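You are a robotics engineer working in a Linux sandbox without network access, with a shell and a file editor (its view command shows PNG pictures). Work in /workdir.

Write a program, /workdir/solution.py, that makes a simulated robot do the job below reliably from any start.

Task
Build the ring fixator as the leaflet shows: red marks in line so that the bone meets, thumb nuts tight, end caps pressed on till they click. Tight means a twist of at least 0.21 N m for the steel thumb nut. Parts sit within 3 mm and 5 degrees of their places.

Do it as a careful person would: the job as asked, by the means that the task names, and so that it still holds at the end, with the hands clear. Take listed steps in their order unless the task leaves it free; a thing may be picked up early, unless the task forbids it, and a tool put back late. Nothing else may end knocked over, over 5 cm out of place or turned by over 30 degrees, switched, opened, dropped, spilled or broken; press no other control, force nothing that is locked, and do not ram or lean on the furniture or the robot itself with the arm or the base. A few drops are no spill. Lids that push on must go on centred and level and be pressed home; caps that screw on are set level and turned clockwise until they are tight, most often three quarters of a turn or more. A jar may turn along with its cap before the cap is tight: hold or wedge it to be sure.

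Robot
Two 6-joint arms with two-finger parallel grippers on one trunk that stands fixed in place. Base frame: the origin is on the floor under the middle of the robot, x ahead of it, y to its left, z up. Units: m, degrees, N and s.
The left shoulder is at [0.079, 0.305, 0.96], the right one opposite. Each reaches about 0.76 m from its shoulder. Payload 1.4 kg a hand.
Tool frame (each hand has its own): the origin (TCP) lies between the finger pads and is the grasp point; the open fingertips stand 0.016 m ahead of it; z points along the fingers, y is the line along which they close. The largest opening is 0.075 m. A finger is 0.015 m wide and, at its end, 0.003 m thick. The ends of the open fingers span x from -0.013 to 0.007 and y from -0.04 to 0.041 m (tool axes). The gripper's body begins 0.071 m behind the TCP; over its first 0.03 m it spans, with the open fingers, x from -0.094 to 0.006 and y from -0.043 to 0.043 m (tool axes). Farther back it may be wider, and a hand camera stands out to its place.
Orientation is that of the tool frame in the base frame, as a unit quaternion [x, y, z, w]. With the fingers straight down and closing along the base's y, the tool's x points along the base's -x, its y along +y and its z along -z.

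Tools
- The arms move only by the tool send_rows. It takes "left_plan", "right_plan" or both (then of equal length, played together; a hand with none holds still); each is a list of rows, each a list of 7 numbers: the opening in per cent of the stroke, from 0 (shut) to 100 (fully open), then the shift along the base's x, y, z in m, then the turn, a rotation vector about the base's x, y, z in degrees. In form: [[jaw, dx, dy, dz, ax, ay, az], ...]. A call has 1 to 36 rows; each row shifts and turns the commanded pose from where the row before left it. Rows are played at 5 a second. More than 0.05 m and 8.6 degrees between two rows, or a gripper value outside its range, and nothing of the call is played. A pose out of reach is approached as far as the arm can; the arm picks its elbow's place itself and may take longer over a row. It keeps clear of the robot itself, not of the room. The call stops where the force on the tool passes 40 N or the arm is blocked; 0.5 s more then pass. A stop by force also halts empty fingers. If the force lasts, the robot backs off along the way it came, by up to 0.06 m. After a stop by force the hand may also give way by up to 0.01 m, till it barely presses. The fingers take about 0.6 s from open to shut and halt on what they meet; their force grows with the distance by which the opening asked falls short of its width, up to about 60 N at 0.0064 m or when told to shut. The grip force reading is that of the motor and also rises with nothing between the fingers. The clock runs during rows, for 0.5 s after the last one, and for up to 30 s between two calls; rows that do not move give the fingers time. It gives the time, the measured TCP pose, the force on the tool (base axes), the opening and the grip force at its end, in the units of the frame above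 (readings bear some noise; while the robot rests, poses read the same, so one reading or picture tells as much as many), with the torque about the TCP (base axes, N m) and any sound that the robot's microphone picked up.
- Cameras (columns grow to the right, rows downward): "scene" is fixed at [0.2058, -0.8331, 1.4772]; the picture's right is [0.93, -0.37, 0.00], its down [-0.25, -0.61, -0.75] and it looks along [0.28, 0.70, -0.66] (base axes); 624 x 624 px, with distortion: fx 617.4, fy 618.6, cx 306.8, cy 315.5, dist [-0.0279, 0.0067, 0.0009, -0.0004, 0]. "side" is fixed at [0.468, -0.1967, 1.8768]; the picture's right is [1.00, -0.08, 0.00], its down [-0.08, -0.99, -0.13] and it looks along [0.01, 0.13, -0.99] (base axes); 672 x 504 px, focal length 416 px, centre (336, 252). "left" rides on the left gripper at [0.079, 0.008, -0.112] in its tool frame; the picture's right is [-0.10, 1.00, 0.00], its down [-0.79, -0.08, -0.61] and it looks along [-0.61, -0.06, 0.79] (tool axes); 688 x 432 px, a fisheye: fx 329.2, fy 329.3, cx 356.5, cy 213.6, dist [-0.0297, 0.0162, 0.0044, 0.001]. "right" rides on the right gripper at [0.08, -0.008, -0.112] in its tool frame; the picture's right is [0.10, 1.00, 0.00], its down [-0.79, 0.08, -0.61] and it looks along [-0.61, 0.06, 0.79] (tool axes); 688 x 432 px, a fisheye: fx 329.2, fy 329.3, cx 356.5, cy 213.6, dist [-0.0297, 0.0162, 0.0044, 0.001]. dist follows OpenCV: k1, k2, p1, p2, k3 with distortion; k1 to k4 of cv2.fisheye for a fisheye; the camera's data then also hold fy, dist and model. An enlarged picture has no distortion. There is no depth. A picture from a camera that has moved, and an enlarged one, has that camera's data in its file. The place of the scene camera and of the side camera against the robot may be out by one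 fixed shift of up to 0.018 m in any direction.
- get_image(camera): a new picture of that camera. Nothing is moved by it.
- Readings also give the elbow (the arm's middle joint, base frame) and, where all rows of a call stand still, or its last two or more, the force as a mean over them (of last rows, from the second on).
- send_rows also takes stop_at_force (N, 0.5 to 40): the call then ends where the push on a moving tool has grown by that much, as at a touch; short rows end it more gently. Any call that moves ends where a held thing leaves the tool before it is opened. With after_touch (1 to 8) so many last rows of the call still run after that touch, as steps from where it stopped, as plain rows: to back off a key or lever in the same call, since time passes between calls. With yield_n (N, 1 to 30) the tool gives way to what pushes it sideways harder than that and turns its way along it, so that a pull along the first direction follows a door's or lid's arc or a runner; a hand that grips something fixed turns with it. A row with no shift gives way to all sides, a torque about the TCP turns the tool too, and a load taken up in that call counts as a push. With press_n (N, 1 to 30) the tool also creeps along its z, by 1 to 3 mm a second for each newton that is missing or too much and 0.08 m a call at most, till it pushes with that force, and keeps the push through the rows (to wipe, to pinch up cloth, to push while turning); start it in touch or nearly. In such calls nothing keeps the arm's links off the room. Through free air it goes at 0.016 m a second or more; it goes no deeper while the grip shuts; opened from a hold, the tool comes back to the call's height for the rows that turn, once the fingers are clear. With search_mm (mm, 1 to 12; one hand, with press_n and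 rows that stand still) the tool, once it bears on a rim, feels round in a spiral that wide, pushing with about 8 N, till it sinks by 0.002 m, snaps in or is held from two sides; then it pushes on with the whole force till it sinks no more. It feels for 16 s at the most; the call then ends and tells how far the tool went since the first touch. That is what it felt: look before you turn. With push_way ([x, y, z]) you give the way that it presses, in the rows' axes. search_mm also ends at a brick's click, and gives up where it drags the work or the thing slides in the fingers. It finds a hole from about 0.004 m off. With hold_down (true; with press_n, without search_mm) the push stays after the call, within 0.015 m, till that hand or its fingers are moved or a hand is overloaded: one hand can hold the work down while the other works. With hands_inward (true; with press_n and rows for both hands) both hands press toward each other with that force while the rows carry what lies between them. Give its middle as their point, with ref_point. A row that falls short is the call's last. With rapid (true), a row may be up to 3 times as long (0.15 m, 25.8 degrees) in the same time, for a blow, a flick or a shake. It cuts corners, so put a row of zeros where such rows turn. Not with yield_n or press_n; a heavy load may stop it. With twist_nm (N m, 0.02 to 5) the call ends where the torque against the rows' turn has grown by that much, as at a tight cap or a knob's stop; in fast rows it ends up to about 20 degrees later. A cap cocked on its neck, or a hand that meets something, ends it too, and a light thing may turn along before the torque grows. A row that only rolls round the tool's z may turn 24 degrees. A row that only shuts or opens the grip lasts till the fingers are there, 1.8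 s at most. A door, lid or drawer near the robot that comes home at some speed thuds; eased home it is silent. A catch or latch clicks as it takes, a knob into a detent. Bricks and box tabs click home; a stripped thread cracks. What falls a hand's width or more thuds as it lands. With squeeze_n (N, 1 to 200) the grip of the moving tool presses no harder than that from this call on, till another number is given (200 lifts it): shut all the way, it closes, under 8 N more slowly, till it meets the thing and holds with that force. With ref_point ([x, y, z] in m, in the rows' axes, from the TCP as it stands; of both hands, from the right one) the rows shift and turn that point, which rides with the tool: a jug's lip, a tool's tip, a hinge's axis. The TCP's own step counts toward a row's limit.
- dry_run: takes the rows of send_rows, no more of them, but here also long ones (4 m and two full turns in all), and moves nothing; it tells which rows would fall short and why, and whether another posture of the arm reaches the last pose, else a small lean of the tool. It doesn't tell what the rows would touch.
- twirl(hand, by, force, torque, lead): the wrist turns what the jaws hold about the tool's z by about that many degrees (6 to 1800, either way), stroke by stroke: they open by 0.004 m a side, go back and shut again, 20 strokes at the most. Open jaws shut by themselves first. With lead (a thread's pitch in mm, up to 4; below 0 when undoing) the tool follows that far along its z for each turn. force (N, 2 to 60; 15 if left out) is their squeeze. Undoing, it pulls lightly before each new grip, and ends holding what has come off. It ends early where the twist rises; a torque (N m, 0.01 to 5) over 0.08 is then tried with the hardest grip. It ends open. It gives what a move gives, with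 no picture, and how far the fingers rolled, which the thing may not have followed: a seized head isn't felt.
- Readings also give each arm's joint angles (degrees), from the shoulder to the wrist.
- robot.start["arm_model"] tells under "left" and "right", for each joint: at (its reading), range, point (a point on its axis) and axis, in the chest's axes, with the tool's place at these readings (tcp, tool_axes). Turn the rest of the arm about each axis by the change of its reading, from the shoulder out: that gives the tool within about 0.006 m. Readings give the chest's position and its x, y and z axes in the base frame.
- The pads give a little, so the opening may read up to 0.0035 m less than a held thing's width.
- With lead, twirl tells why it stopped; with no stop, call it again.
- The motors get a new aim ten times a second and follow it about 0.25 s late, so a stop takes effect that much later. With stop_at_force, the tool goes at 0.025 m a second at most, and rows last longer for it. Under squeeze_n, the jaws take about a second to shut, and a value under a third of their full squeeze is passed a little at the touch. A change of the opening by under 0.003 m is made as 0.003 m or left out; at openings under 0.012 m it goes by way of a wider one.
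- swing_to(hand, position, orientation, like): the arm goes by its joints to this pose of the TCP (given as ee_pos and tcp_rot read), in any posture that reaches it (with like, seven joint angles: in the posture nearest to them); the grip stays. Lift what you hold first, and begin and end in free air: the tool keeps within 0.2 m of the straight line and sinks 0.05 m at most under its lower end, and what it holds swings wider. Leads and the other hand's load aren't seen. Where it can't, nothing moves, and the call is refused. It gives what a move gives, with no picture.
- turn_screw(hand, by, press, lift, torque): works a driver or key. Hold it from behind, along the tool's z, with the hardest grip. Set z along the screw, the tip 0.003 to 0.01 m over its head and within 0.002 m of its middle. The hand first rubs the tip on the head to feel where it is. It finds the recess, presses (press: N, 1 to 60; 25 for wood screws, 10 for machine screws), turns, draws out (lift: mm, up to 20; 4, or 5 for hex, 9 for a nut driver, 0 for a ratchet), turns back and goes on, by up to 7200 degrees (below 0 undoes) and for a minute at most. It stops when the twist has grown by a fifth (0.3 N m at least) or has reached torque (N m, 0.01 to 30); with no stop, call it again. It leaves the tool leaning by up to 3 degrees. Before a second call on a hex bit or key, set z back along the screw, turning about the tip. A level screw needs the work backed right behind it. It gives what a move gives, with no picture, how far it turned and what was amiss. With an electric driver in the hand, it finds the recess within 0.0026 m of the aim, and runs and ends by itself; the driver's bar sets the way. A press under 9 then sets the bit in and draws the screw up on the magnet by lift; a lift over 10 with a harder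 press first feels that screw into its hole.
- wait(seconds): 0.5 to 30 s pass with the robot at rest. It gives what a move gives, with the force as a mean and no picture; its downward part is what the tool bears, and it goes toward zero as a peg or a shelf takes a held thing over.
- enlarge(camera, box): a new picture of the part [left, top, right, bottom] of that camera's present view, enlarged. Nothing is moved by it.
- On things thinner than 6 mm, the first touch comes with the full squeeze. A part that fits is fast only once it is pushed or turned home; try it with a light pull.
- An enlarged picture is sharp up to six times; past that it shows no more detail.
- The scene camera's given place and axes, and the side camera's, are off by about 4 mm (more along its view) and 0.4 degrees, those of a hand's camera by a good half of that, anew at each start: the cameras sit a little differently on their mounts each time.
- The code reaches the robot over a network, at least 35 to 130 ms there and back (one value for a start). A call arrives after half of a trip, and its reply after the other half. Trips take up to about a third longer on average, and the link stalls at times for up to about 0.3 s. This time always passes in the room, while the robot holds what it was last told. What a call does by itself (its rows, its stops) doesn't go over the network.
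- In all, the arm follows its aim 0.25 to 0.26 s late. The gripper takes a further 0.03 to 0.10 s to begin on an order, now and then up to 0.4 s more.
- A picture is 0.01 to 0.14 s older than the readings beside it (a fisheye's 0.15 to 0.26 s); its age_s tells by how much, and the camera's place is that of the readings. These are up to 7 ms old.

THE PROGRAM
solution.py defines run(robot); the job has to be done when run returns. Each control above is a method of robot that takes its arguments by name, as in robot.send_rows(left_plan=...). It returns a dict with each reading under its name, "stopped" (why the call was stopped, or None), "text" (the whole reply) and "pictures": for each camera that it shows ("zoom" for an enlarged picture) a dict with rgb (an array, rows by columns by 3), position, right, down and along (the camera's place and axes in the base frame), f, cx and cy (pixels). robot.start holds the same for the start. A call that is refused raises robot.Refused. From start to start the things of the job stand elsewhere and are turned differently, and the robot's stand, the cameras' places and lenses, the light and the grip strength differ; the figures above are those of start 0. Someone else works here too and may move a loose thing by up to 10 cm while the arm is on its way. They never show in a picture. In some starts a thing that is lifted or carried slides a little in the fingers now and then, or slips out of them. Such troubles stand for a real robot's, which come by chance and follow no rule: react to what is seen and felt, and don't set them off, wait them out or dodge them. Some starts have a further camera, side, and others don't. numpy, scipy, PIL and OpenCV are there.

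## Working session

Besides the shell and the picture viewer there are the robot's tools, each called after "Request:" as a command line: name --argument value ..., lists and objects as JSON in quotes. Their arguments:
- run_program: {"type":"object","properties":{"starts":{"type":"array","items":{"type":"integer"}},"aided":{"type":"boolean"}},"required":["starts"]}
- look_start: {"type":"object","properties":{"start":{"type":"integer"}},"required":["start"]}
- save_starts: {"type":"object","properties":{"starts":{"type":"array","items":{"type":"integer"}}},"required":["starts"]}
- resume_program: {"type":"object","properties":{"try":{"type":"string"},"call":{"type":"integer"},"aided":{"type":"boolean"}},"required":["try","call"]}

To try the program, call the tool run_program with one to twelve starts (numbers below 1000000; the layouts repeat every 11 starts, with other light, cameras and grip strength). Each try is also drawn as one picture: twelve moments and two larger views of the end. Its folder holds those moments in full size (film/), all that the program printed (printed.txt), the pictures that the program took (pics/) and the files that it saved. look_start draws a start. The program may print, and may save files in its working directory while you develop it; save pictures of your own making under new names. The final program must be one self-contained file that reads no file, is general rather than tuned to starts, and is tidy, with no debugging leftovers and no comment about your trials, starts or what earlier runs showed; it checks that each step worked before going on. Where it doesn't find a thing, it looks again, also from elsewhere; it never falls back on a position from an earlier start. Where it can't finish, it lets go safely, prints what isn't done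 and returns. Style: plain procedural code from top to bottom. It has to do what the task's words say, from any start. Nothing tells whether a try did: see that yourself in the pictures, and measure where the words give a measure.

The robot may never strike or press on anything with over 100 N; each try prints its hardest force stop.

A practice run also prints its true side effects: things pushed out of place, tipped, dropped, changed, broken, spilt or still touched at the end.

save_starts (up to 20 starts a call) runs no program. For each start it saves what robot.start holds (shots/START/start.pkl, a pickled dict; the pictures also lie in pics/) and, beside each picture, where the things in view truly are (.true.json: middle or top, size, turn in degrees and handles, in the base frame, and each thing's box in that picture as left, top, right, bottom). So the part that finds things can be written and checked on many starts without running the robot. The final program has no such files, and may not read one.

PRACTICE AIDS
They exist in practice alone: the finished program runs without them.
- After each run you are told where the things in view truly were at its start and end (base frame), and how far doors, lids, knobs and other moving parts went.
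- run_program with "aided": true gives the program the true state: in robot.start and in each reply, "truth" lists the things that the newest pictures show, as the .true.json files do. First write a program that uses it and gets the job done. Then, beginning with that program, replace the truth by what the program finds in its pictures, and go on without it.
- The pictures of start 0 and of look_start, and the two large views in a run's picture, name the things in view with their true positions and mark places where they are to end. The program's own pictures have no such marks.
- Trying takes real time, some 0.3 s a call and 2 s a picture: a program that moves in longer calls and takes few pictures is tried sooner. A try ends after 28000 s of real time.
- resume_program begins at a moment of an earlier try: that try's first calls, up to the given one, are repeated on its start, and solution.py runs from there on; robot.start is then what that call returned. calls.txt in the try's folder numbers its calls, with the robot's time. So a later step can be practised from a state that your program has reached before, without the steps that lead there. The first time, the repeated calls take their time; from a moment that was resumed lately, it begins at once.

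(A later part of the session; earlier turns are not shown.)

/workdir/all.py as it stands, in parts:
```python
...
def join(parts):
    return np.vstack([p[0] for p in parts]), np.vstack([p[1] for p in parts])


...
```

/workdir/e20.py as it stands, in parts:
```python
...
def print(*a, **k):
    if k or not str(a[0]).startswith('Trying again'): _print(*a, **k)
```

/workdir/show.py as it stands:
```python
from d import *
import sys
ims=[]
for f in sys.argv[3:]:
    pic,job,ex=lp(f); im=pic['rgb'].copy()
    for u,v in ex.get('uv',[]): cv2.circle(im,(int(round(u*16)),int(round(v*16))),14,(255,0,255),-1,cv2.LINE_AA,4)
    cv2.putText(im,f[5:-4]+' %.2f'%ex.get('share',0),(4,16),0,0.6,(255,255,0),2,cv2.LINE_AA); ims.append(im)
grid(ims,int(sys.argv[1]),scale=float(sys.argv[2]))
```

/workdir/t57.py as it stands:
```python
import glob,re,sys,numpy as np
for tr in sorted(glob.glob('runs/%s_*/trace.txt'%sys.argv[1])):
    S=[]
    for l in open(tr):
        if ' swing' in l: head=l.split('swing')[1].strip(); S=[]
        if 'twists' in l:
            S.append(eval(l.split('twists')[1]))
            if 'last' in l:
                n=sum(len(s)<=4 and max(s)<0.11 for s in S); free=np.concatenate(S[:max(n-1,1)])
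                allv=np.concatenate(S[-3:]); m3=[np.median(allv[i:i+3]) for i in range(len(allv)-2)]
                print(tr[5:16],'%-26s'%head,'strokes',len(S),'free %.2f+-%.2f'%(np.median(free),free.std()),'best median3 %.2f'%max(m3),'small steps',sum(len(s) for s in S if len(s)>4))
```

View /workdir/tmp/m.png

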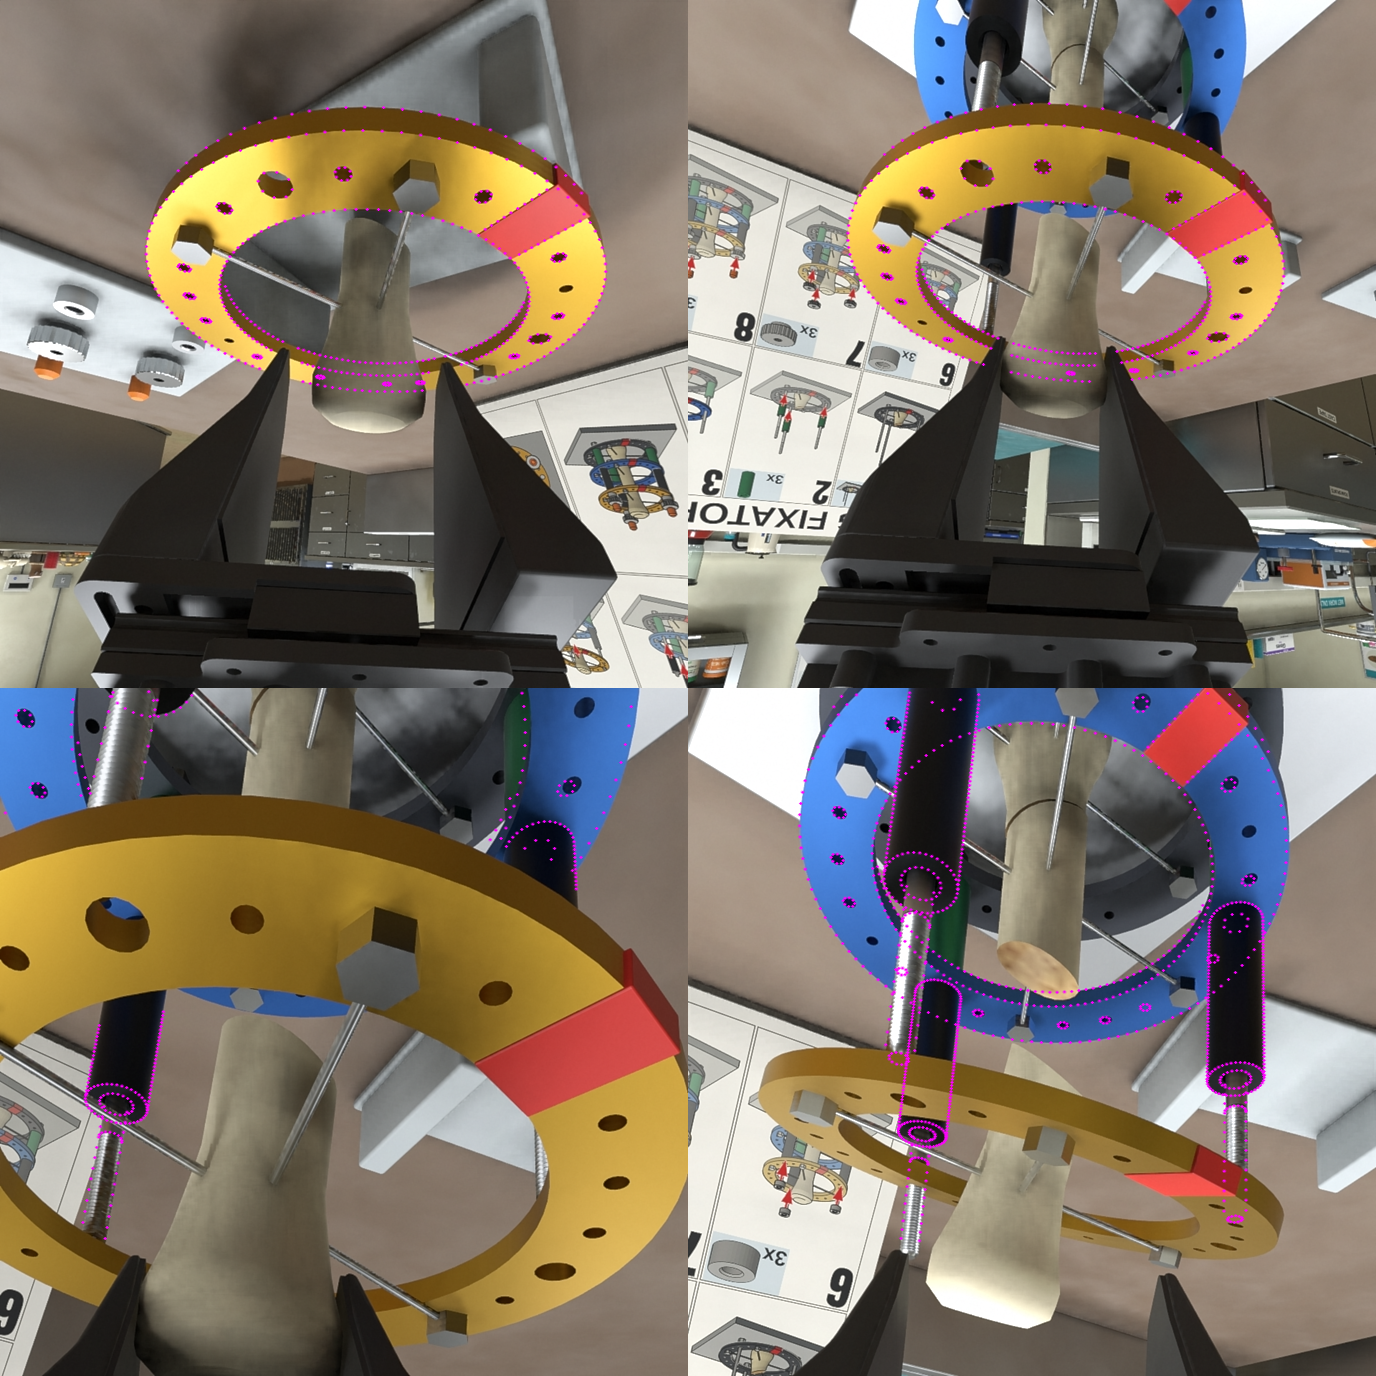

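```bash
cd /workdir && cat > t59.py <<'E'
import glob,re,sys,numpy as np,collections
S=collections.defaultdict(list)
for tr in sorted(sum([glob.glob('runs/%s_*/trace.txt'%r) for r in sys.argv[1:]],[])):
    kind=None
    for l in open(tr):
        m=re.search(r'\] pick (\w+ ?\w*) (left|right)',l)
        if m: kind=m.group(1); hole=None
        if '>> set_down' in l or '>> press_home' in l: hole=None
        m=re.search(r'hole (\w+) rubs (\d+)',l)
        if m: hole=(m.group(1),int(m.group(2)))
        if m and m.group(1)=='False': print(tr[5:16],kind,l.strip())
        m=re.search(r'slid \[(.*?)\] of ([\d.]+)',l)
        if m and hole:
            d=np.array(m.group(1).split(),float); S[kind].append((hole[1],np.hypot(*d[:2]),-d[2],float(m.group(2)),tr[5:16])); hole=None
for k,v in S.items():
    a=np.array([x[:4] for x in v]); short=a[:,3]-a[:,2]
    print('%-13s n %d rubs>0 %d'%(k,len(a),(a[:,0]>0).sum()),sorted(a[a[:,0]>0,0].astype(int).tolist()),'lateral top',np.sort(a[:,1])[-4:].round(1),'short top',np.sort(short)[-5:].round(1),'least depth',np.sort(a[:,2])[:3])
E
python3 t59.py 024 025 026 027 028 029 030 032; ls runs | cut -c1-3 | uniq -c | tail -12
```

```text
029_start56 short spacer [169 290s]  hole False rubs 6 [12.2  4.8 -0.5]
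029_start57 long spacer [338 569s]  hole False rubs 12 [ 2.5  6.1 -0.7]
029_start66 long spacer [355 652s]  hole False rubs 2 [-5.   3.9 -2.3]
029_start66 end cap [852 1502s]  hole False rubs 11 [ 3.  -6.9  2.1]
029_start66 end cap [875 1535s]  hole False rubs 16 [ 0.7 -6.1  1.4]
029_start66 end cap [898 1568s]  hole False rubs 16 [ 0.4 -4.8  1.6]
029_start66 end cap [920 1599s]  hole False rubs 16 [-0.4 -0.8  1.8]
029_start66 end cap [1003 1735s]  hole False rubs 9 [2.3 5.8 1.6]
029_start66 end cap [1012 1747s]  hole False rubs 4 [-0.4  7.2  1.6]
029_start66 end cap [1030 1772s]  hole False rubs 9 [1.8 6.  2.6]
029_start66 end cap [1046 1795s]  hole False rubs 9 [ 6.3  9.1 -1.6]
029_start66 end cap [1094 1875s]  hole False rubs 4 [-1.6  7.7  2.3]
029_start66 end cap [1112 1900s]  hole False rubs 9 [6.6 3.  0.3]
029_start66 end cap [1133 1930s]  hole False rubs 16 [ 2.4 -5.2  1. ]
029_start66 end cap [1143 1943s]  hole False rubs 4 [-13.5  10.9 -14.1]
029_start66 end cap [1196 2036s]  hole False rubs 6 [ 7.8  6.5 -4.7]
029_start66 end cap [1209 2055s]  hole False rubs 3 [-13.9  -6.1  -9.1]
029_start66 end cap [1229 2084s]  hole False rubs 6 [7.1 2.7 1.2]
029_start66 end cap [1257 2124s]  hole False rubs 16 [-2.8  2.6  0.7]
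029_start66 end cap [1301 2199s]  hole False rubs 4 [ 4.1  4.5 -0.7]
029_start66 end cap [1319 2224s]  hole False rubs 12 [-0.4  6.8  1.2]
029_start66 end cap [1331 2240s]  hole False rubs 4 [1.8 6.1 1.3]
029_start66 end cap [1343 2257s]  hole False rubs 6 [ 4.2 -7.  -0.8]
030_start68 collar [423 656s]  hole False rubs 6 [ 4.3 -5.7 -1.2]
030_start69 thumb nut [767 1293s]  hole False rubs 7 [-11.3  10.5  -5.8]
030_start72 short spacer [146 228s]  hole False rubs 3 [-1.8 -5.9  1.9]
030_start76 short spacer [125 198s]  hole False rubs 6 [ 6.8  3.3 -0.7]
032_start84 collar [424 671s]  hole False rubs 9 [ 6.4  6.3 -3.9]
short spacer  n 82 rubs>0 7 [1, 1, 1, 1, 1, 1, 2] lateral top [3.2 3.3 3.3 3.5] short top [1. 1. 1. 1. 1.] least depth [106.9 106.9 106.9]
blue ring     n 26 rubs>0 2 [1, 2] lateral top [3.  3.6 3.8 4.4] short top [0.9 0.9 0.9 0.9 1.3] least depth [65.4 68.7 69.3]
long spacer   n 75 rubs>0 14 [1, 1, 1, 1, 1, 1, 1, 1, 1, 1, 3, 4, 4, 7] lateral top [3.1 3.1 3.8 4.7] short top [1.  1.  1.  1.  1.1] least depth [97.9 98.  98. ]
gold ring     n 23 rubs>0 5 [1, 1, 1, 2, 5] lateral top [3.1 3.2 3.4 8.8] short top [ 0.9  0.9  0.9  1.3 35.7] least depth [ 8.3 42.7 43.1]
collar        n 65 rubs>0 6 [1, 1, 1, 1, 2, 11] lateral top [2.7 3.1 3.7 4.2] short top [0.9 0.9 0.9 0.9 1. ] least depth [35.5 35.7 35.8]
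thumb nut     n 53 rubs>0 8 [1, 1, 1, 1, 1, 1, 2, 6] lateral top [2.7 2.7 3.  3.3] short top [0.9 0.9 0.9 1.  1. ] least depth [22.  22.  22.1]
end cap       n 39 rubs>0 10 [1, 1, 1, 1, 1, 1, 1, 5, 8, 11] lateral top [2.9 3.  3.1 4.7] short top [0.6 0.6 0.7 0.9 2.1] least depth [6.9 8.1 8.3]
      1 021
      1 022
      1 023
     11 024
      6 025
      3 026
      8 027
     11 028
      7 029
     11 030
      1 031
     11 032
```

```bash
cd /workdir && awk '/checkpoint short_spacer2/{f=1} f' runs/032_start81/trace.txt | grep -v "spot.*\[\]$" | cut -c1-200 | head -90
```

```text
[131 211s] checkpoint short_spacer2
[131 211s] pick short spacer left [0.4572 0.3336 0.7419] tilt/pick/place/drop/cost [ 40. -63. -36.  32.   0.]
[133 215s]  locate 0.99 [ 0.9 -3.1 -0.1] colour 1.00
[136 219s]  locate 0.99 [-0.4  0.5  0.2] colour 1.00
[138 222s]  picked F [-1.  -0.3 -0.5] Tq [ 0.02 -0.06  0.01] op 14.9
[139 225s] STOPPED: stopped in row 10 (left hand): the held thing left the tool; the commanded pose is now the measured one
[139 225s] HEARD: thud
[139 225s] !! Mishap in play: the part has slipped out of the fingers
[139 225s] >> recover
[139 225s] >> empty_hands
[142 228s] >> look_again
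[144 231s] spot [0.4572 0.3336 0.7539] [('long spacer', 0.98), ('long spacer', 0.97), ('long spacer', 0.96)]
[146 236s] spot [0.4572 0.3336 0.7539] [('long spacer', 0.95), ('long spacer', 0.92), ('long spacer', 0.92)]
[148 242s] spot [0.4572 0.3336 0.7539] [('long spacer', 0.96), ('long spacer', 0.96)]
[150 247s] spot [0.4572 0.3336 0.7539] [('long spacer', 0.96), ('long spacer', 0.95), ('long spacer', 0.93), ('short spacer', 0.74)]
[150 247s] surveyed True [('gold ring', [0.667, -0.209, 0.773]), ('end cap', [0.481, -0.465, 0.742]), ('collar', [0.528, -0.361, 0.742]), ('end cap', [0.535, -0.462, 0.742]), ('end cap', [0.425, -0.46
[150 247s] >> way_to_stand None
[150 247s] >> way_to_clear short spacer left lean 88 tilt 120 pick 42 place -60 drop 0 cost -3.0 goal [ 0.39  -0.063  0.742] lean 90
[150 247s] pick short spacer left [0.506  0.2713 0.7468] tilt/pick/place/drop/cost [120.  42. -60.   0.  -3.]
[152 261s] !! Unseen in locate: the short spacer is not where it was
[152 261s]  locate 0.46 [0. 0. 0.] colour 0.00
[152 261s] >> recover
[152 261s] >> empty_hands
[152 261s] >> look_again
[154 265s] spot [0.506  0.2713 0.7539] [('long spacer', 1.0), ('long spacer', 0.96), ('long spacer', 0.95), ('short spacer', 0.75)]
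[156 270s] spot [0.506  0.2713 0.7539] [('long spacer', 0.98), ('long spacer', 0.96), ('long spacer', 0.85)]
[156 270s] surveyed True [('gold ring', [0.667, -0.209, 0.773]), ('end cap', [0.481, -0.465, 0.742]), ('collar', [0.528, -0.361, 0.742]), ('end cap', [0.535, -0.462, 0.742]), ('end cap', [0.425, -0.46
[156 270s] >> way_to_stand None
[156 270s] >> way_to_clear short spacer left lean 89 tilt 125 pick 39 place -60 drop 0 cost 0.7 goal [ 0.39  -0.063  0.742] lean 90
[156 270s] pick short spacer left [0.5057 0.2718 0.7472] tilt/pick/place/drop/cost [125.  39. -60.   0.   1.]
[158 282s] !! Unseen in locate: the short spacer is not where it was
[158 282s]  locate 0.46 [0. 0. 0.] colour 0.00
[158 282s] >> recover
[158 282s] >> empty_hands
[158 282s] >> look_again
[160 286s] spot [0.5057 0.2718 0.7539] [('long spacer', 1.0), ('long spacer', 0.96), ('long spacer', 0.93), ('short spacer', 0.74)]
[162 291s] spot [0.5057 0.2718 0.7539] [('long spacer', 0.98), ('long spacer', 0.96), ('long spacer', 0.83)]
[162 291s] surveyed True [('gold ring', [0.667, -0.209, 0.773]), ('end cap', [0.481, -0.465, 0.742]), ('collar', [0.528, -0.361, 0.742]), ('end cap', [0.535, -0.462, 0.742]), ('end cap', [0.425, -0.46
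[162 291s] >> way_to_stand None
[162 291s] >> way_to_clear short spacer left lean 89 tilt 125 pick 39 place -60 drop 0 cost 4.6 goal [ 0.39  -0.063  0.742] lean 90
[162 291s] pick short spacer left [0.5052 0.2716 0.7473] tilt/pick/place/drop/cost [125.  39. -60.   0.   5.]
[164 301s] !! Unseen in locate: the short spacer is not where it was
[164 301s]  locate 0.43 [0. 0. 0.] colour 0.00
[164 301s] >> recover
[164 301s] >> empty_hands
[164 301s] >> look_again
[166 305s] spot [0.5052 0.2716 0.7539] [('long spacer', 0.99), ('long spacer', 0.95), ('long spacer', 0.94), ('short spacer', 0.8)]
[168 310s] spot [0.5052 0.2716 0.7539] [('long spacer', 0.98), ('long spacer', 0.96), ('long spacer', 0.82)]
[168 310s] surveyed True [('gold ring', [0.667, -0.209, 0.773]), ('end cap', [0.481, -0.465, 0.742]), ('collar', [0.528, -0.361, 0.742]), ('end cap', [0.535, -0.462, 0.742]), ('end cap', [0.425, -0.46
[168 310s] >> way_to_stand None
[168 310s] >> way_to_clear short spacer left lean 89 tilt 125 pick 39 place -60 drop 0 cost 8.6 goal [ 0.39  -0.063  0.742] lean 90
[168 310s] pick short spacer left [0.5053 0.2713 0.7473] tilt/pick/place/drop/cost [125.  39. -60.   0.   9.]
[170 320s] !! Unseen in locate: the short spacer is not where it was
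[170 320s]  locate 0.5 [0. 0. 0.] colour 0.00
[170 320s] >> recover
[170 320s] >> empty_hands
[170 320s] >> look_again
[172 324s] spot [0.5053 0.2713 0.7539] [('long spacer', 1.0), ('long spacer', 0.96), ('long spacer', 0.95), ('short spacer', 0.77)]
[174 328s] spot [0.5053 0.2713 0.7539] [('long spacer', 0.98), ('long spacer', 0.94), ('long spacer', 0.86)]
[174 328s] surveyed True [('gold ring', [0.667, -0.209, 0.773]), ('end cap', [0.481, -0.465, 0.742]), ('collar', [0.528, -0.361, 0.742]), ('end cap', [0.535, -0.462, 0.742]), ('end cap', [0.425, -0.46
[174 328s] >> way_to_stand None
[174 328s] >> way_to_clear short spacer left lean 89 tilt 125 pick 39 place -60 drop 0 cost 12.6 goal [ 0.39  -0.063  0.742] lean 90
[174 328s] pick short spacer left [0.5055 0.2716 0.7473] tilt/pick/place/drop/cost [125.  39. -60.   0.  13.]
[176 339s] !! Unseen in locate: the short spacer is not where it was
[176 339s]  locate 0.52 [0. 0. 0.] colour 0.00
[176 339s] >> recover
[176 339s] >> empty_hands
[176 339s] >> look_again
[178 343s] spot [0.5055 0.2716 0.7539] [('long spacer', 1.0), ('long spacer', 0.96), ('long spacer', 0.95), ('short spacer', 0.76)]
[180 347s] spot [0.5055 0.2716 0.7539] [('long spacer', 0.98), ('long spacer', 0.95), ('long spacer', 0.82)]
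[182 353s] spot [0.5055 0.2716 0.7539] [('long spacer', 0.99), ('long spacer', 0.97), ('long spacer', 0.96), ('short spacer', 0.85)]
[184 358s] spot [0.5055 0.2716 0.7539] [('long spacer', 0.99), ('long spacer', 0.98), ('long spacer', 0.92), ('short spacer', 0.65)]
[186 362s] spot [0.42   0.2011 0.7539] [('long spacer', 0.97), ('long spacer', 0.95), ('long spacer', 0.94), ('short spacer', 0.67)]
[188 367s] spot [0.6    0.2011 0.7539] [('blue ring', 0.95), ('long spacer', 0.96), ('short spacer', 0.6)]
[192 375s] spot [0.42   0.4011 0.7539] [('long spacer', 0.98), ('long spacer', 0.94), ('long spacer', 0.9), ('short spacer', 0.48)]
[197 387s] spot [ 0.6    -0.1989  0.7539] [('gold ring', 0.91)]
[199 391s] spot [ 0.6    -0.3989  0.7539] [('end cap', 0.98), ('collar', 0.95), ('end cap', 0.92), ('collar', 0.87), ('thumb nut', 0.85), ('thumb nut', 0.85)]
[201 396s] spot [ 0.42   -0.3989  0.7539] [('end cap', 0.94), ('end cap', 0.93), ('thumb nut', 0.92), ('collar', 0.9), ('collar', 0.9), ('thumb nut', 0.9), ('thumb nut', 0.88), ('collar', 0.86), ('end
[203 400s] spot [ 0.42   -0.3989  0.7539] [('end cap', 0.92), ('end cap', 0.92), ('collar', 0.9), ('thumb nut', 0.9), ('thumb nut', 0.87), ('collar', 0.87), ('end cap', 0.87), ('thumb nut', 0.86), ('c
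[205 405s] spot [ 0.6    -0.3989  0.7539] [('end cap', 0.96), ('collar', 0.94), ('end cap', 0.93), ('collar', 0.92), ('thumb nut', 0.81), ('thumb nut', 0.8)]
[207 409s] spot [ 0.6    -0.1989  0.7539] [('gold ring', 0.92)]
[209 414s] spot [ 0.42   -0.1989  0.7539] [('collar', 0.85)]
[212 424s] spot [0.42   0.2011 0.7539] [('long spacer', 0.93), ('long spacer', 0.92)]
[214 427s] spot [0.6    0.2011 0.7539] [('blue ring', 0.95), ('long spacer', 0.98)]
[218 435s] spot [0.42   0.4011 0.7539] [('long spacer', 0.98), ('long spacer', 0.97)]
[226 452s] spot [0.72   0.1011 0.7539] [('blue ring', 0.94)]
[229 465s] spot [ 0.72   -0.0989  0.7539] [('gold ring', 0.89)]
[233 474s] spot [ 0.52   -0.5789  0.7539] [('end cap', 0.99), ('end cap', 0.93)]
[235 479s] spot [ 0.32   -0.5589  0.7539] [('end cap', 0.92)]
[238 490s] spot [ 0.26   -0.2989  0.7539] [('collar', 0.88)]
```

View /workdir/runs/032_start81/film.png

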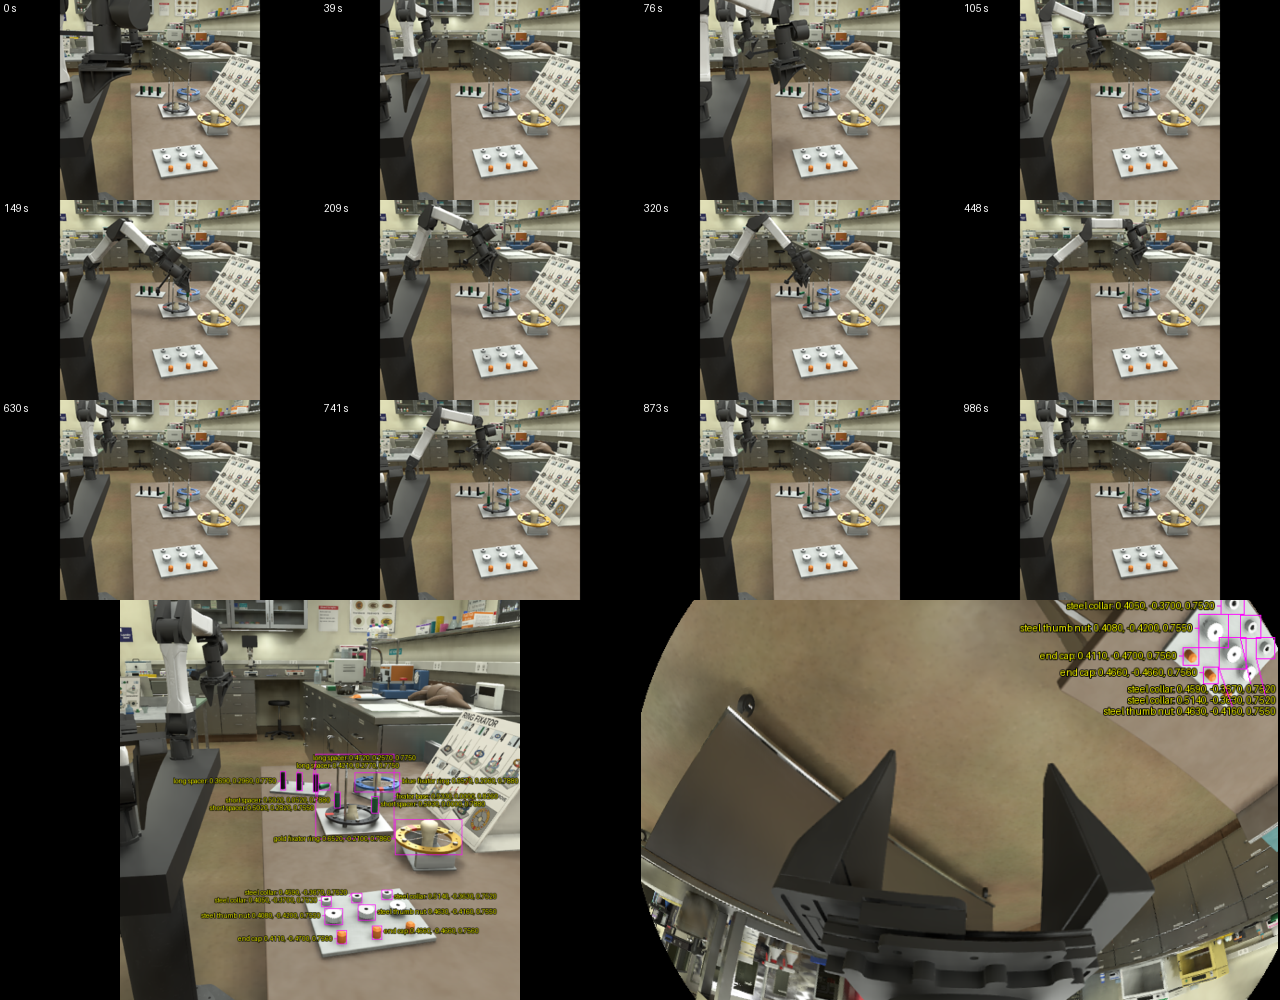

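```bash
cd /workdir && for s in 79 82 83 84 85 86 87 88; do echo "== $s: $(grep checkpoint runs/032_start$s/trace.txt | tail -1) | $(tail -1 runs/032_start$s/trace.txt | cut -c1-100) | $(stat -c %y runs/032_start$s/trace.txt | cut -c12-19)"; grep '!!' runs/032_start$s/trace.txt | cut -c1-150; cat runs/032_start$s/printed.txt 2>/dev/null | tail -3; done; stat -c '%y %n' runs/032_start8[01]/trace.txt; python3 t57.py 032; R=runs/032_start81; python3 show.py 2 1 $R/p_0152_locate.pkl $R/p_0154_spot.pkl $R/p_0156_spot.pkl $R/p_0182_spot.pkl
```

```text
== 79: [754 1218s] checkpoint thumb_nut1 | [783 1266s]  swing left [ 65.  31. -94.] | 00:57:01
== 82: [752 1157s] checkpoint thumb_nut1 | [775 1195s]  swing left [  60.   40. -100.] | 00:56:21
== 83: [670 1124s] checkpoint thumb_nut2 | [746 1264s]   twists [0.02, 0.03, 0.08, 0.04] | 00:56:54
== 84: [647 1025s] checkpoint thumb_nut1 | [799 1306s]   twists [0.05, 0.03, 0.03, 0.03] | 00:56:51
[344 544s] !! Unseen in locate: the collar is not where it was
[345 545s] !! Mishap in grasp: the fingers did not close on the collar
[448 704s] !! Mishap in play: the part has slipped out of the fingers
[657 1044s] !! Mishap in play: the part has slipped out of the fingers
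Trying again: the fingers did not close on the collar.
Trying again: the part has slipped out of the fingers.
Trying again: the part has slipped out of the fingers.
== 85: [625 1021s] checkpoint thumb_nut1 | [758 1276s]   twists [0.05, 0.06, 0.04, 0.04] | 00:55:23
== 86: [690 1070s] checkpoint thumb_nut1 | [809 1300s]   twists [0.06, -0.04, 0.05, 0.04] | 00:57:00
== 87: [715 1181s] checkpoint thumb_nut2 | [774 1296s]   twists [0.1, 0.03, 0.01, 0.08] | 00:56:44
== 88: [646 1046s] checkpoint thumb_nut1 | [795 1329s]   twists [-0.04, 0.08, 0.32] | 00:56:45
[72 114s] !! Unseen in locate: the short spacer is not where it was
[252 405s] !! Mishap in play: the part has slipped out of the fingers
[380 621s] !! Mishap in play: the part has slipped out of the fingers
[656 1065s] !! Mishap in play: the part has slipped out of the fingers
Trying again: the part has slipped out of the fingers.
Trying again: the part has slipped out of the fingers.
Trying again: the part has slipped out of the fingers.
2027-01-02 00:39:24.744147848 +0000 runs/032_start80/trace.txt
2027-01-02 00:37:47.204143734 +0000 runs/032_start81/trace.txt
032_start79 right [ 50.  25. -10.]     strokes 65 free 0.05+-0.03 best median3 0.41 small steps 9
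032_start82 right [50. 25. -7.]        strokes 74 free 0.04+-0.03 best median3 0.35 small steps 8
032_start83 left [ 35.  58. -70.]      strokes 18 free 0.04+-0.02 best median3 0.36 small steps 5
032_start83 left [ 35.  79. -76.]      strokes 15 free 0.04+-0.03 best median3 0.34 small steps 22
032_start84 right [ 35.  73. -19.]     strokes 25 free 0.03+-0.03 best median3 0.35 small steps 17
032_start85 left [ 40.  19. -46.]      strokes 35 free 0.05+-0.02 best median3 0.38 small steps 9
032_start86 right [40. 46. 11.]        strokes 64 free 0.04+-0.02 best median3 0.37 small steps 8
032_start87 left [ 35.  37. -58.]      strokes 24 free 0.04+-0.03 best median3 0.33 small steps 10
032_start87 left [ 35.  67. -79.]      strokes 16 free 0.05+-0.02 best median3 0.39 small steps 10
032_start88 right [ 40.  46. -22.]     strokes 33 free 0.04+-0.03 best median3 0.33 small steps 14
```

View /workdir/tmp/m.png

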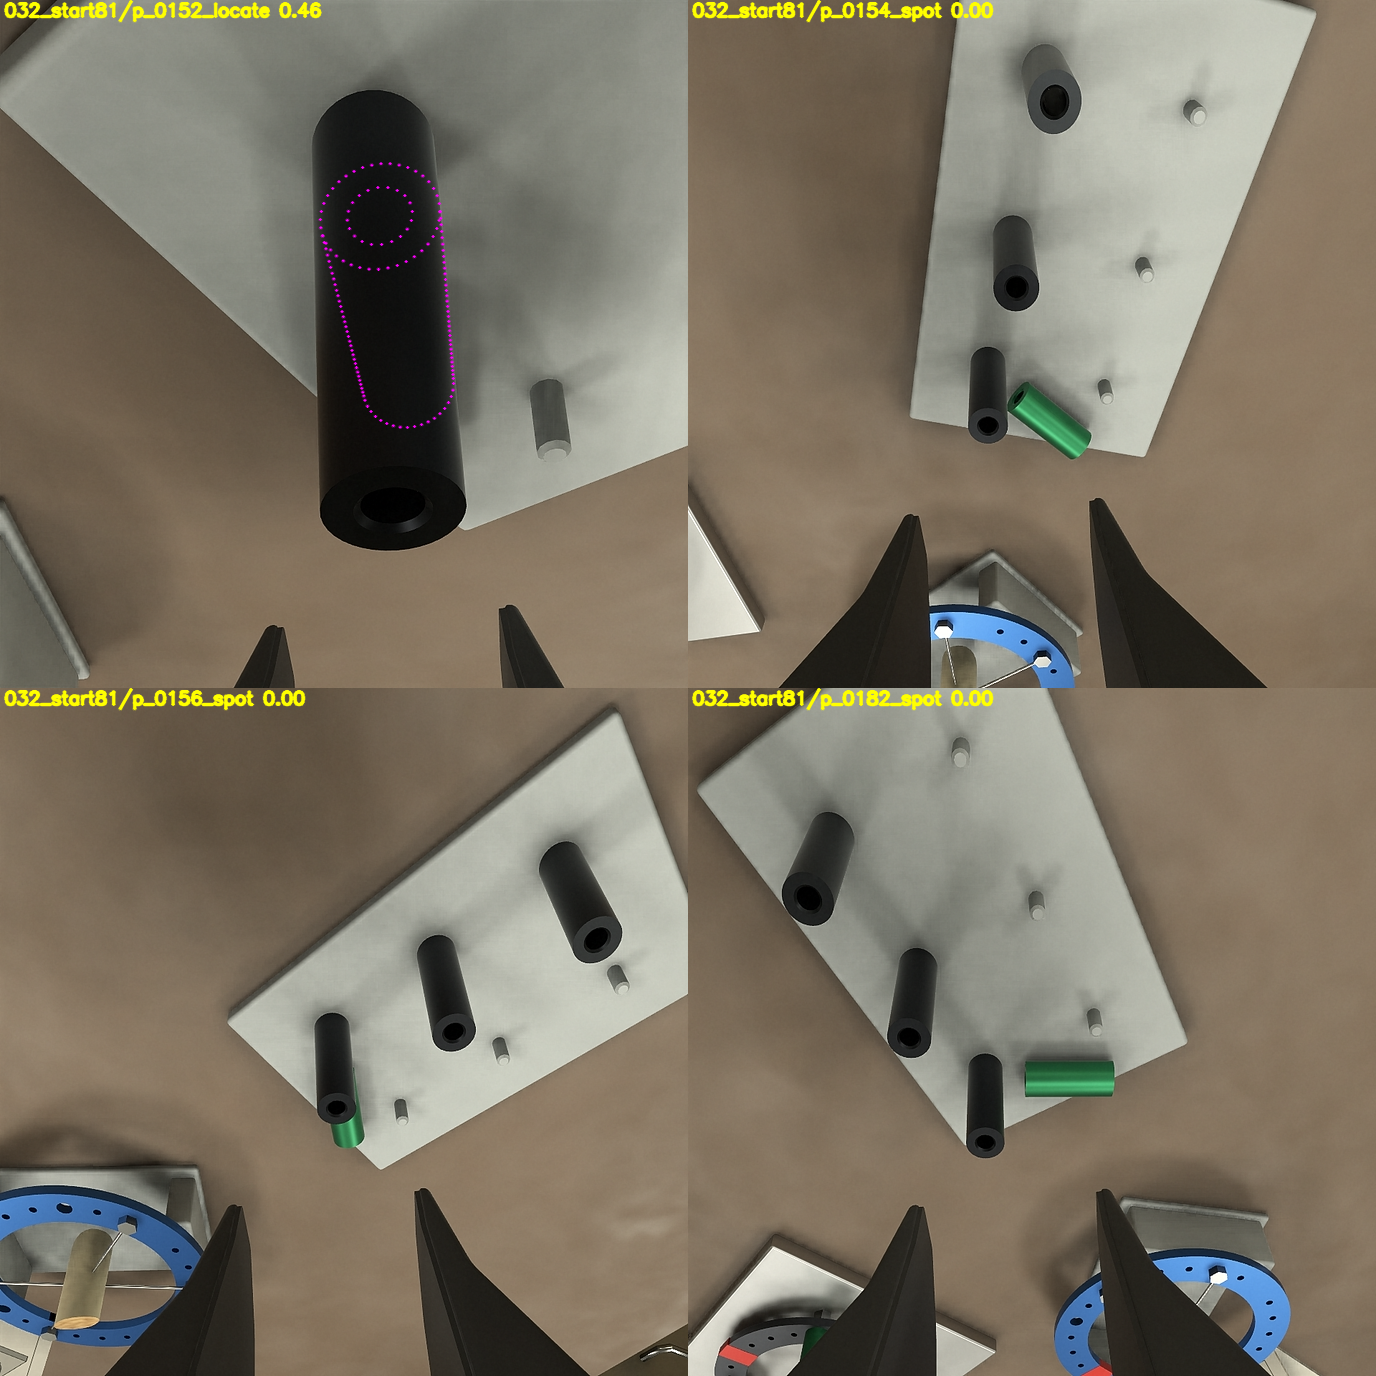

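```bash
cd /workdir && cat > t60.py <<'E'
import glob,re,sys
for tr in sorted(glob.glob('runs/0[23]*/trace.txt')):
    L=open(tr).read().split('\n'); kind=None; step=None
    out=[]
    for i,l in enumerate(L):
        m=re.search(r'\] pick (\w+ ?\w*) (left|right)',l)
        if m: kind=m.group(1)
        if 'checkpoint' in l: step=l.split()[-1]
        if 'slipped' in l:
            nxt=[x for x in L[i:] if 'checkpoint' in x]
            j=L.index(nxt[0],i) if nxt else len(L)
            n=sum('!!' in x for x in L[i+1:j]); picks=sum('] pick ' in x for x in L[i+1:j])
            row=re.search(r'row (\d+)',' '.join(L[i-3:i]))
            out.append('   %s %-13s during %-14s row %s prev:%-28s then %d mishaps %d picks -> %s'%(l.split(']')[0],kind,step,row and row.group(1),[x for x in L[:i] if 'STOP' not in x and 'HEARD' not in x][-1].split(']')[1][:26],n,picks,'ok' if nxt else 'end'))
    pr=tr.replace('trace','printed')
    try: res=[x[:50] for x in open(pr) if x.startswith(('The fix','Stopped'))]
    except: res=None
    if out: print(tr[5:16],res); print('\n'.join(out))
E
python3 t60.py | cut -c1-170; cat e20.py
```

```text
026_start33 ['The fixator is built.\n']
   [346 588s collar        during collar0        row 7 prev:  picked F [ 0.4  0.5 -0.7   then 0 mishaps 1 picks -> ok
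026_start34 ['The fixator is built.\n']
   [371 592s collar        during collar2        row 7 prev:  picked F [ 0.6 -1.2 -0.7   then 0 mishaps 1 picks -> ok
026_start40 ['Stopped: no short spacer is to be found. Not done:']
   [74 123s short spacer  during short_spacer0  row 5 prev:  picked F [-1.   0.3 -0.4   then 0 mishaps 1 picks -> ok
027_start49 []
   [224 392s gold ring     during dropped_211    row 7 prev:  locate 0.86 [-0.4  0.4 -   then 0 mishaps 0 picks -> end
   [224 392s gold ring     during dropped_211    row 7 prev: !! Mishap in play: the pa   then 0 mishaps 0 picks -> end
028_start64 ['Stopped: the thumb nut does not go home. Not done:']
   [258 421s long spacer   during long_spacer1   row 9 prev:  picked F [-0.3  1.1 -0.3   then 0 mishaps 1 picks -> ok
029_start56 ["Stopped no long spacer could be put on ('long spac"]
   [127 218s short spacer  during short_spacer1  row 6 prev: SLIP at row 6               then 1 mishaps 2 picks -> ok
   [142 245s short spacer  during short_spacer1  row 4 prev: SLIP at row 4               then 0 mishaps 1 picks -> ok
   [199 344s long spacer   during short_spacer2  row 3 prev: SLIP at row 3               then 0 mishaps 3 picks -> ok
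   [295 548s blue ring     during blue_ring      row 5 prev: SLIP at row 5               then 0 mishaps 1 picks -> ok
   [351 646s long spacer   during long_spacer0   row 7 prev: SLIP at row 7               then 2 mishaps 4 picks -> ok
   [381 712s long spacer   during long_spacer0   row 3 prev: SLIP at row 3               then 1 mishaps 3 picks -> ok
029_start57 ['Stopped no long spacer is to be found that can be ']
   [144 225s short spacer  during short_spacer2  row 6 prev: SLIP at row 6               then 2 mishaps 4 picks -> ok
   [160 255s short spacer  during short_spacer2  row 7 prev: SLIP at row 7               then 1 mishaps 3 picks -> ok
   [197 333s short spacer  during short_spacer2  row 4 prev: SLIP at row 4               then 0 mishaps 1 picks -> ok
   [368 612s long spacer   during long_spacer2   row 5 prev:  picked F [-2.6 -0.5  0.    then 2 mishaps 1 picks -> end
   [383 640s long spacer   during long_spacer2   row 7 prev: SLIP at row 7               then 1 mishaps 0 picks -> end
029_start59 ["Stopped no short spacer could be put on ('short sp"]
   [138 213s short spacer  during short_spacer2  row 5 prev: SLIP at row 5               then 8 mishaps 9 picks -> end
   [155 244s short spacer  during short_spacer2  row 9 prev: SLIP at row 9               then 7 mishaps 8 picks -> end
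   [171 275s short spacer  during short_spacer2  row 3 prev: SLIP at row 3               then 6 mishaps 7 picks -> end
   [189 317s long spacer   during short_spacer2  row 9 prev: SLIP at row 9               then 5 mishaps 6 picks -> end
   [243 420s long spacer   during short_spacer2  row 4 prev: SLIP at row 4               then 4 mishaps 3 picks -> end
029_start60 ['Stopped no collar is to be found that can be broug']
   [137 221s short spacer  during short_spacer2  row 3 prev: SLIP at row 3               then 0 mishaps 2 picks -> ok
   [203 342s blue ring     during blue_ring      row 4 prev: SLIP at row 4               then 0 mishaps 1 picks -> ok
   [301 500s long spacer   during long_spacer1   row 7 prev: SLIP at row 7               then 2 mishaps 3 picks -> ok
   [321 539s long spacer   during long_spacer1   row 6 prev: SLIP at row 6               then 1 mishaps 2 picks -> ok
   [346 587s long spacer   during long_spacer1   row 9 prev: SLIP at row 9               then 0 mishaps 1 picks -> ok
   [462 796s collar        during collar0        row 8 prev: SLIP at row 8               then 0 mishaps 1 picks -> ok
029_start63 ['Stopped no gold ring is to be found that can be br']
   [72 116s short spacer  during short_spacer0  row 6 prev: SLIP at row 6               then 0 mishaps 1 picks -> ok
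   [127 210s short spacer  during short_spacer1  row 3 prev: SLIP at row 3               then 0 mishaps 1 picks -> ok
   [264 456s long spacer   during long_spacer0   row 8 prev: SLIP at row 8               then 2 mishaps 3 picks -> ok
   [280 488s long spacer   during long_spacer0   row 6 prev: SLIP at row 6               then 1 mishaps 2 picks -> ok
   [297 521s long spacer   during long_spacer0   row 3 prev: SLIP at row 3               then 0 mishaps 1 picks -> ok
   [442 780s gold ring     during gold_ring      row 6 prev: SLIP at row 6               then 1 mishaps 0 picks -> end
029_start65 []
   [77 128s short spacer  during short_spacer0  row 7 prev: SLIP at row 7               then 2 mishaps 3 picks -> ok
   [94 160s short spacer  during short_spacer0  row 7 prev: SLIP at row 7               then 1 mishaps 2 picks -> ok
   [110 191s short spacer  during short_spacer0  row 6 prev: SLIP at row 6               then 0 mishaps 1 picks -> ok
   [337 647s long spacer   during long_spacer0   row 7 prev: SLIP at row 7               then 2 mishaps 3 picks -> ok
   [353 676s long spacer   during long_spacer0   row 3 prev: SLIP at row 3               then 1 mishaps 2 picks -> ok
   [368 704s long spacer   during long_spacer0   row 5 prev: SLIP at row 5               then 0 mishaps 1 picks -> ok
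   [478 890s gold ring     during gold_ring      row 9 prev: SLIP at row 9               then 0 mishaps 1 picks -> ok
   [597 1099s collar        during collar2        row 9 prev: SLIP at row 9               then 0 mishaps 1 picks -> ok
   [837 1523s end cap       during end_cap0       row 4 prev: SLIP at row 4               then 2 mishaps 5 picks -> ok
   [856 1574s end cap       during end_cap0       row 3 prev: SLIP at row 3               then 1 mishaps 4 picks -> ok
   [895 1662s end cap       during end_cap0       row 9 prev: SLIP at row 9               then 0 mishaps 2 picks -> ok
029_start66 []
   [118 191s short spacer  during short_spacer1  row 7 prev: SLIP at row 7               then 0 mishaps 1 picks -> ok
   [166 278s long spacer   during short_spacer2  row 4 prev: SLIP at row 4               then 1 mishaps 3 picks -> ok
   [326 602s long spacer   during long_spacer1   row 5 prev: SLIP at row 5               then 0 mishaps 1 picks -> ok
   [421 766s gold ring     during gold_ring      row 9 prev: SLIP at row 9               then 0 mishaps 1 picks -> ok
   [472 857s collar        during collar0        row 6 prev: SLIP at row 6               then 0 mishaps 1 picks -> ok
   [791 1392s end cap       during end_cap0       row 7 prev: SLIP at row 7               then 3 mishaps 4 picks -> ok
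   [806 1422s end cap       during end_cap0       row 4 prev: SLIP at row 4               then 2 mishaps 3 picks -> ok
   [821 1450s end cap       during end_cap0       row 5 prev: SLIP at row 5               then 1 mishaps 2 picks -> ok
   [1258 2128s end cap       during end_cap1       row 17 prev: >> set_down                 then 2 mishaps 2 picks -> ok
   [1344 2259s end cap       during end_cap1       row 7 prev: >> set_down                 then 0 mishaps 1 picks -> ok
030_start69 ['The fixator is built.\n']
   [301 510s gold ring     during gold_ring      row 7 prev:  locate 0.86 [-0.   0.5     then 0 mishaps 1 picks -> ok
   [374 638s collar        during collar1        row 5 prev:  picked F [ 0.   0.4 -0.2   then 0 mishaps 1 picks -> ok
032_start81 ['Stopped: no short spacer is to be found that can b']
   [139 225s short spacer  during short_spacer2  row 10 prev:  picked F [-1.  -0.3 -0.5   then 6 mishaps 5 picks -> end
032_start84 []
   [448 704s thumb nut     during thumb_nut0     row 4 prev:  locate 0.98 [ 0.3  0.5 -   then 0 mishaps 1 picks -> ok
   [657 1044s thumb nut     during thumb_nut1     row 5 prev:  picked F [-0.6  0.2 -0.8   then 0 mishaps 1 picks -> end
032_start88 []
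   [252 405s long spacer   during long_spacer2   row 7 prev:  picked F [ 0.3 -0.3 -0.7   then 0 mishaps 2 picks -> ok
   [380 621s collar        during collar1        row 6 prev:  picked F [-0.1 -0.4 -0.4   then 0 mishaps 1 picks -> ok
   [656 1065s thumb nut     during thumb_nut1     row 9 prev:  picked F [ 1.9 -0.3 -1.1   then 0 mishaps 1 picks -> end
RNG = np.random.default_rng(); LEFT = {'short spacer': 3, 'long spacer': 3, 'blue ring': 1, 'gold ring': 1, 'collar': 1, 'end cap': 3}
_pick, _line = pick_up, line_up
def pick_up(job, way):
    _pick(job, way); kind = way['thing']['kind']
    if LEFT.get(kind, 0) > 0 and is_upright(way['start']) and RNG.random() < 0.6: LEFT[kind] -= 1; DBG['slip'] = way['arm']['hand'] + '_plan'
def line_up(job, way, rod):
    mouth = _line(job, way, rod); e = polar(RNG.uniform(0.001, 0.0022), RNG.random() * 6.28)
    say(' error put in', mm(e)); return shifted(mouth, e)
class Slipper:
    def __init__(s, r): s._r = r; s.start = r.start; s.Refused = r.Refused
    def __getattr__(s, name): return getattr(s._r, name)
    def send_rows(s, **kw):
        key = DBG.get('slip')
        if key not in kw or len(kw[key]) < 11: return s._r.send_rows(**kw)
        DBG['slip'] = None; k = int(RNG.integers(3, 10)); rows = kw[key]
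        say('SLIP at row', k)
        r = s._r.send_rows(**{key: rows[:k - 2] + [[100] + r[1:] for r in rows[k - 2:k + 1]] + [[100] + [0] * 6] * 3 + [[0] * 7] * 8})
        return dict(r, stopped='slip put in')
def main(robot):
    job = new_job(Slipper(robot))
    steps = [(kind, rod) for kind in PARTS for rod in ([None] if 'ring' in kind else [0] if kind == 'thumb nut' else range(3))]
    try: build(job, steps); print('built')
    except Unfinished as e: print('Stopped', e, steps[0]); empty_hands(job)
    for arm in job['arms'].values(): park(job, arm)
_print = print
def print(*a, **k):
    if k or not str(a[0]).startswith('Trying again'): _print(*a, **k)
```

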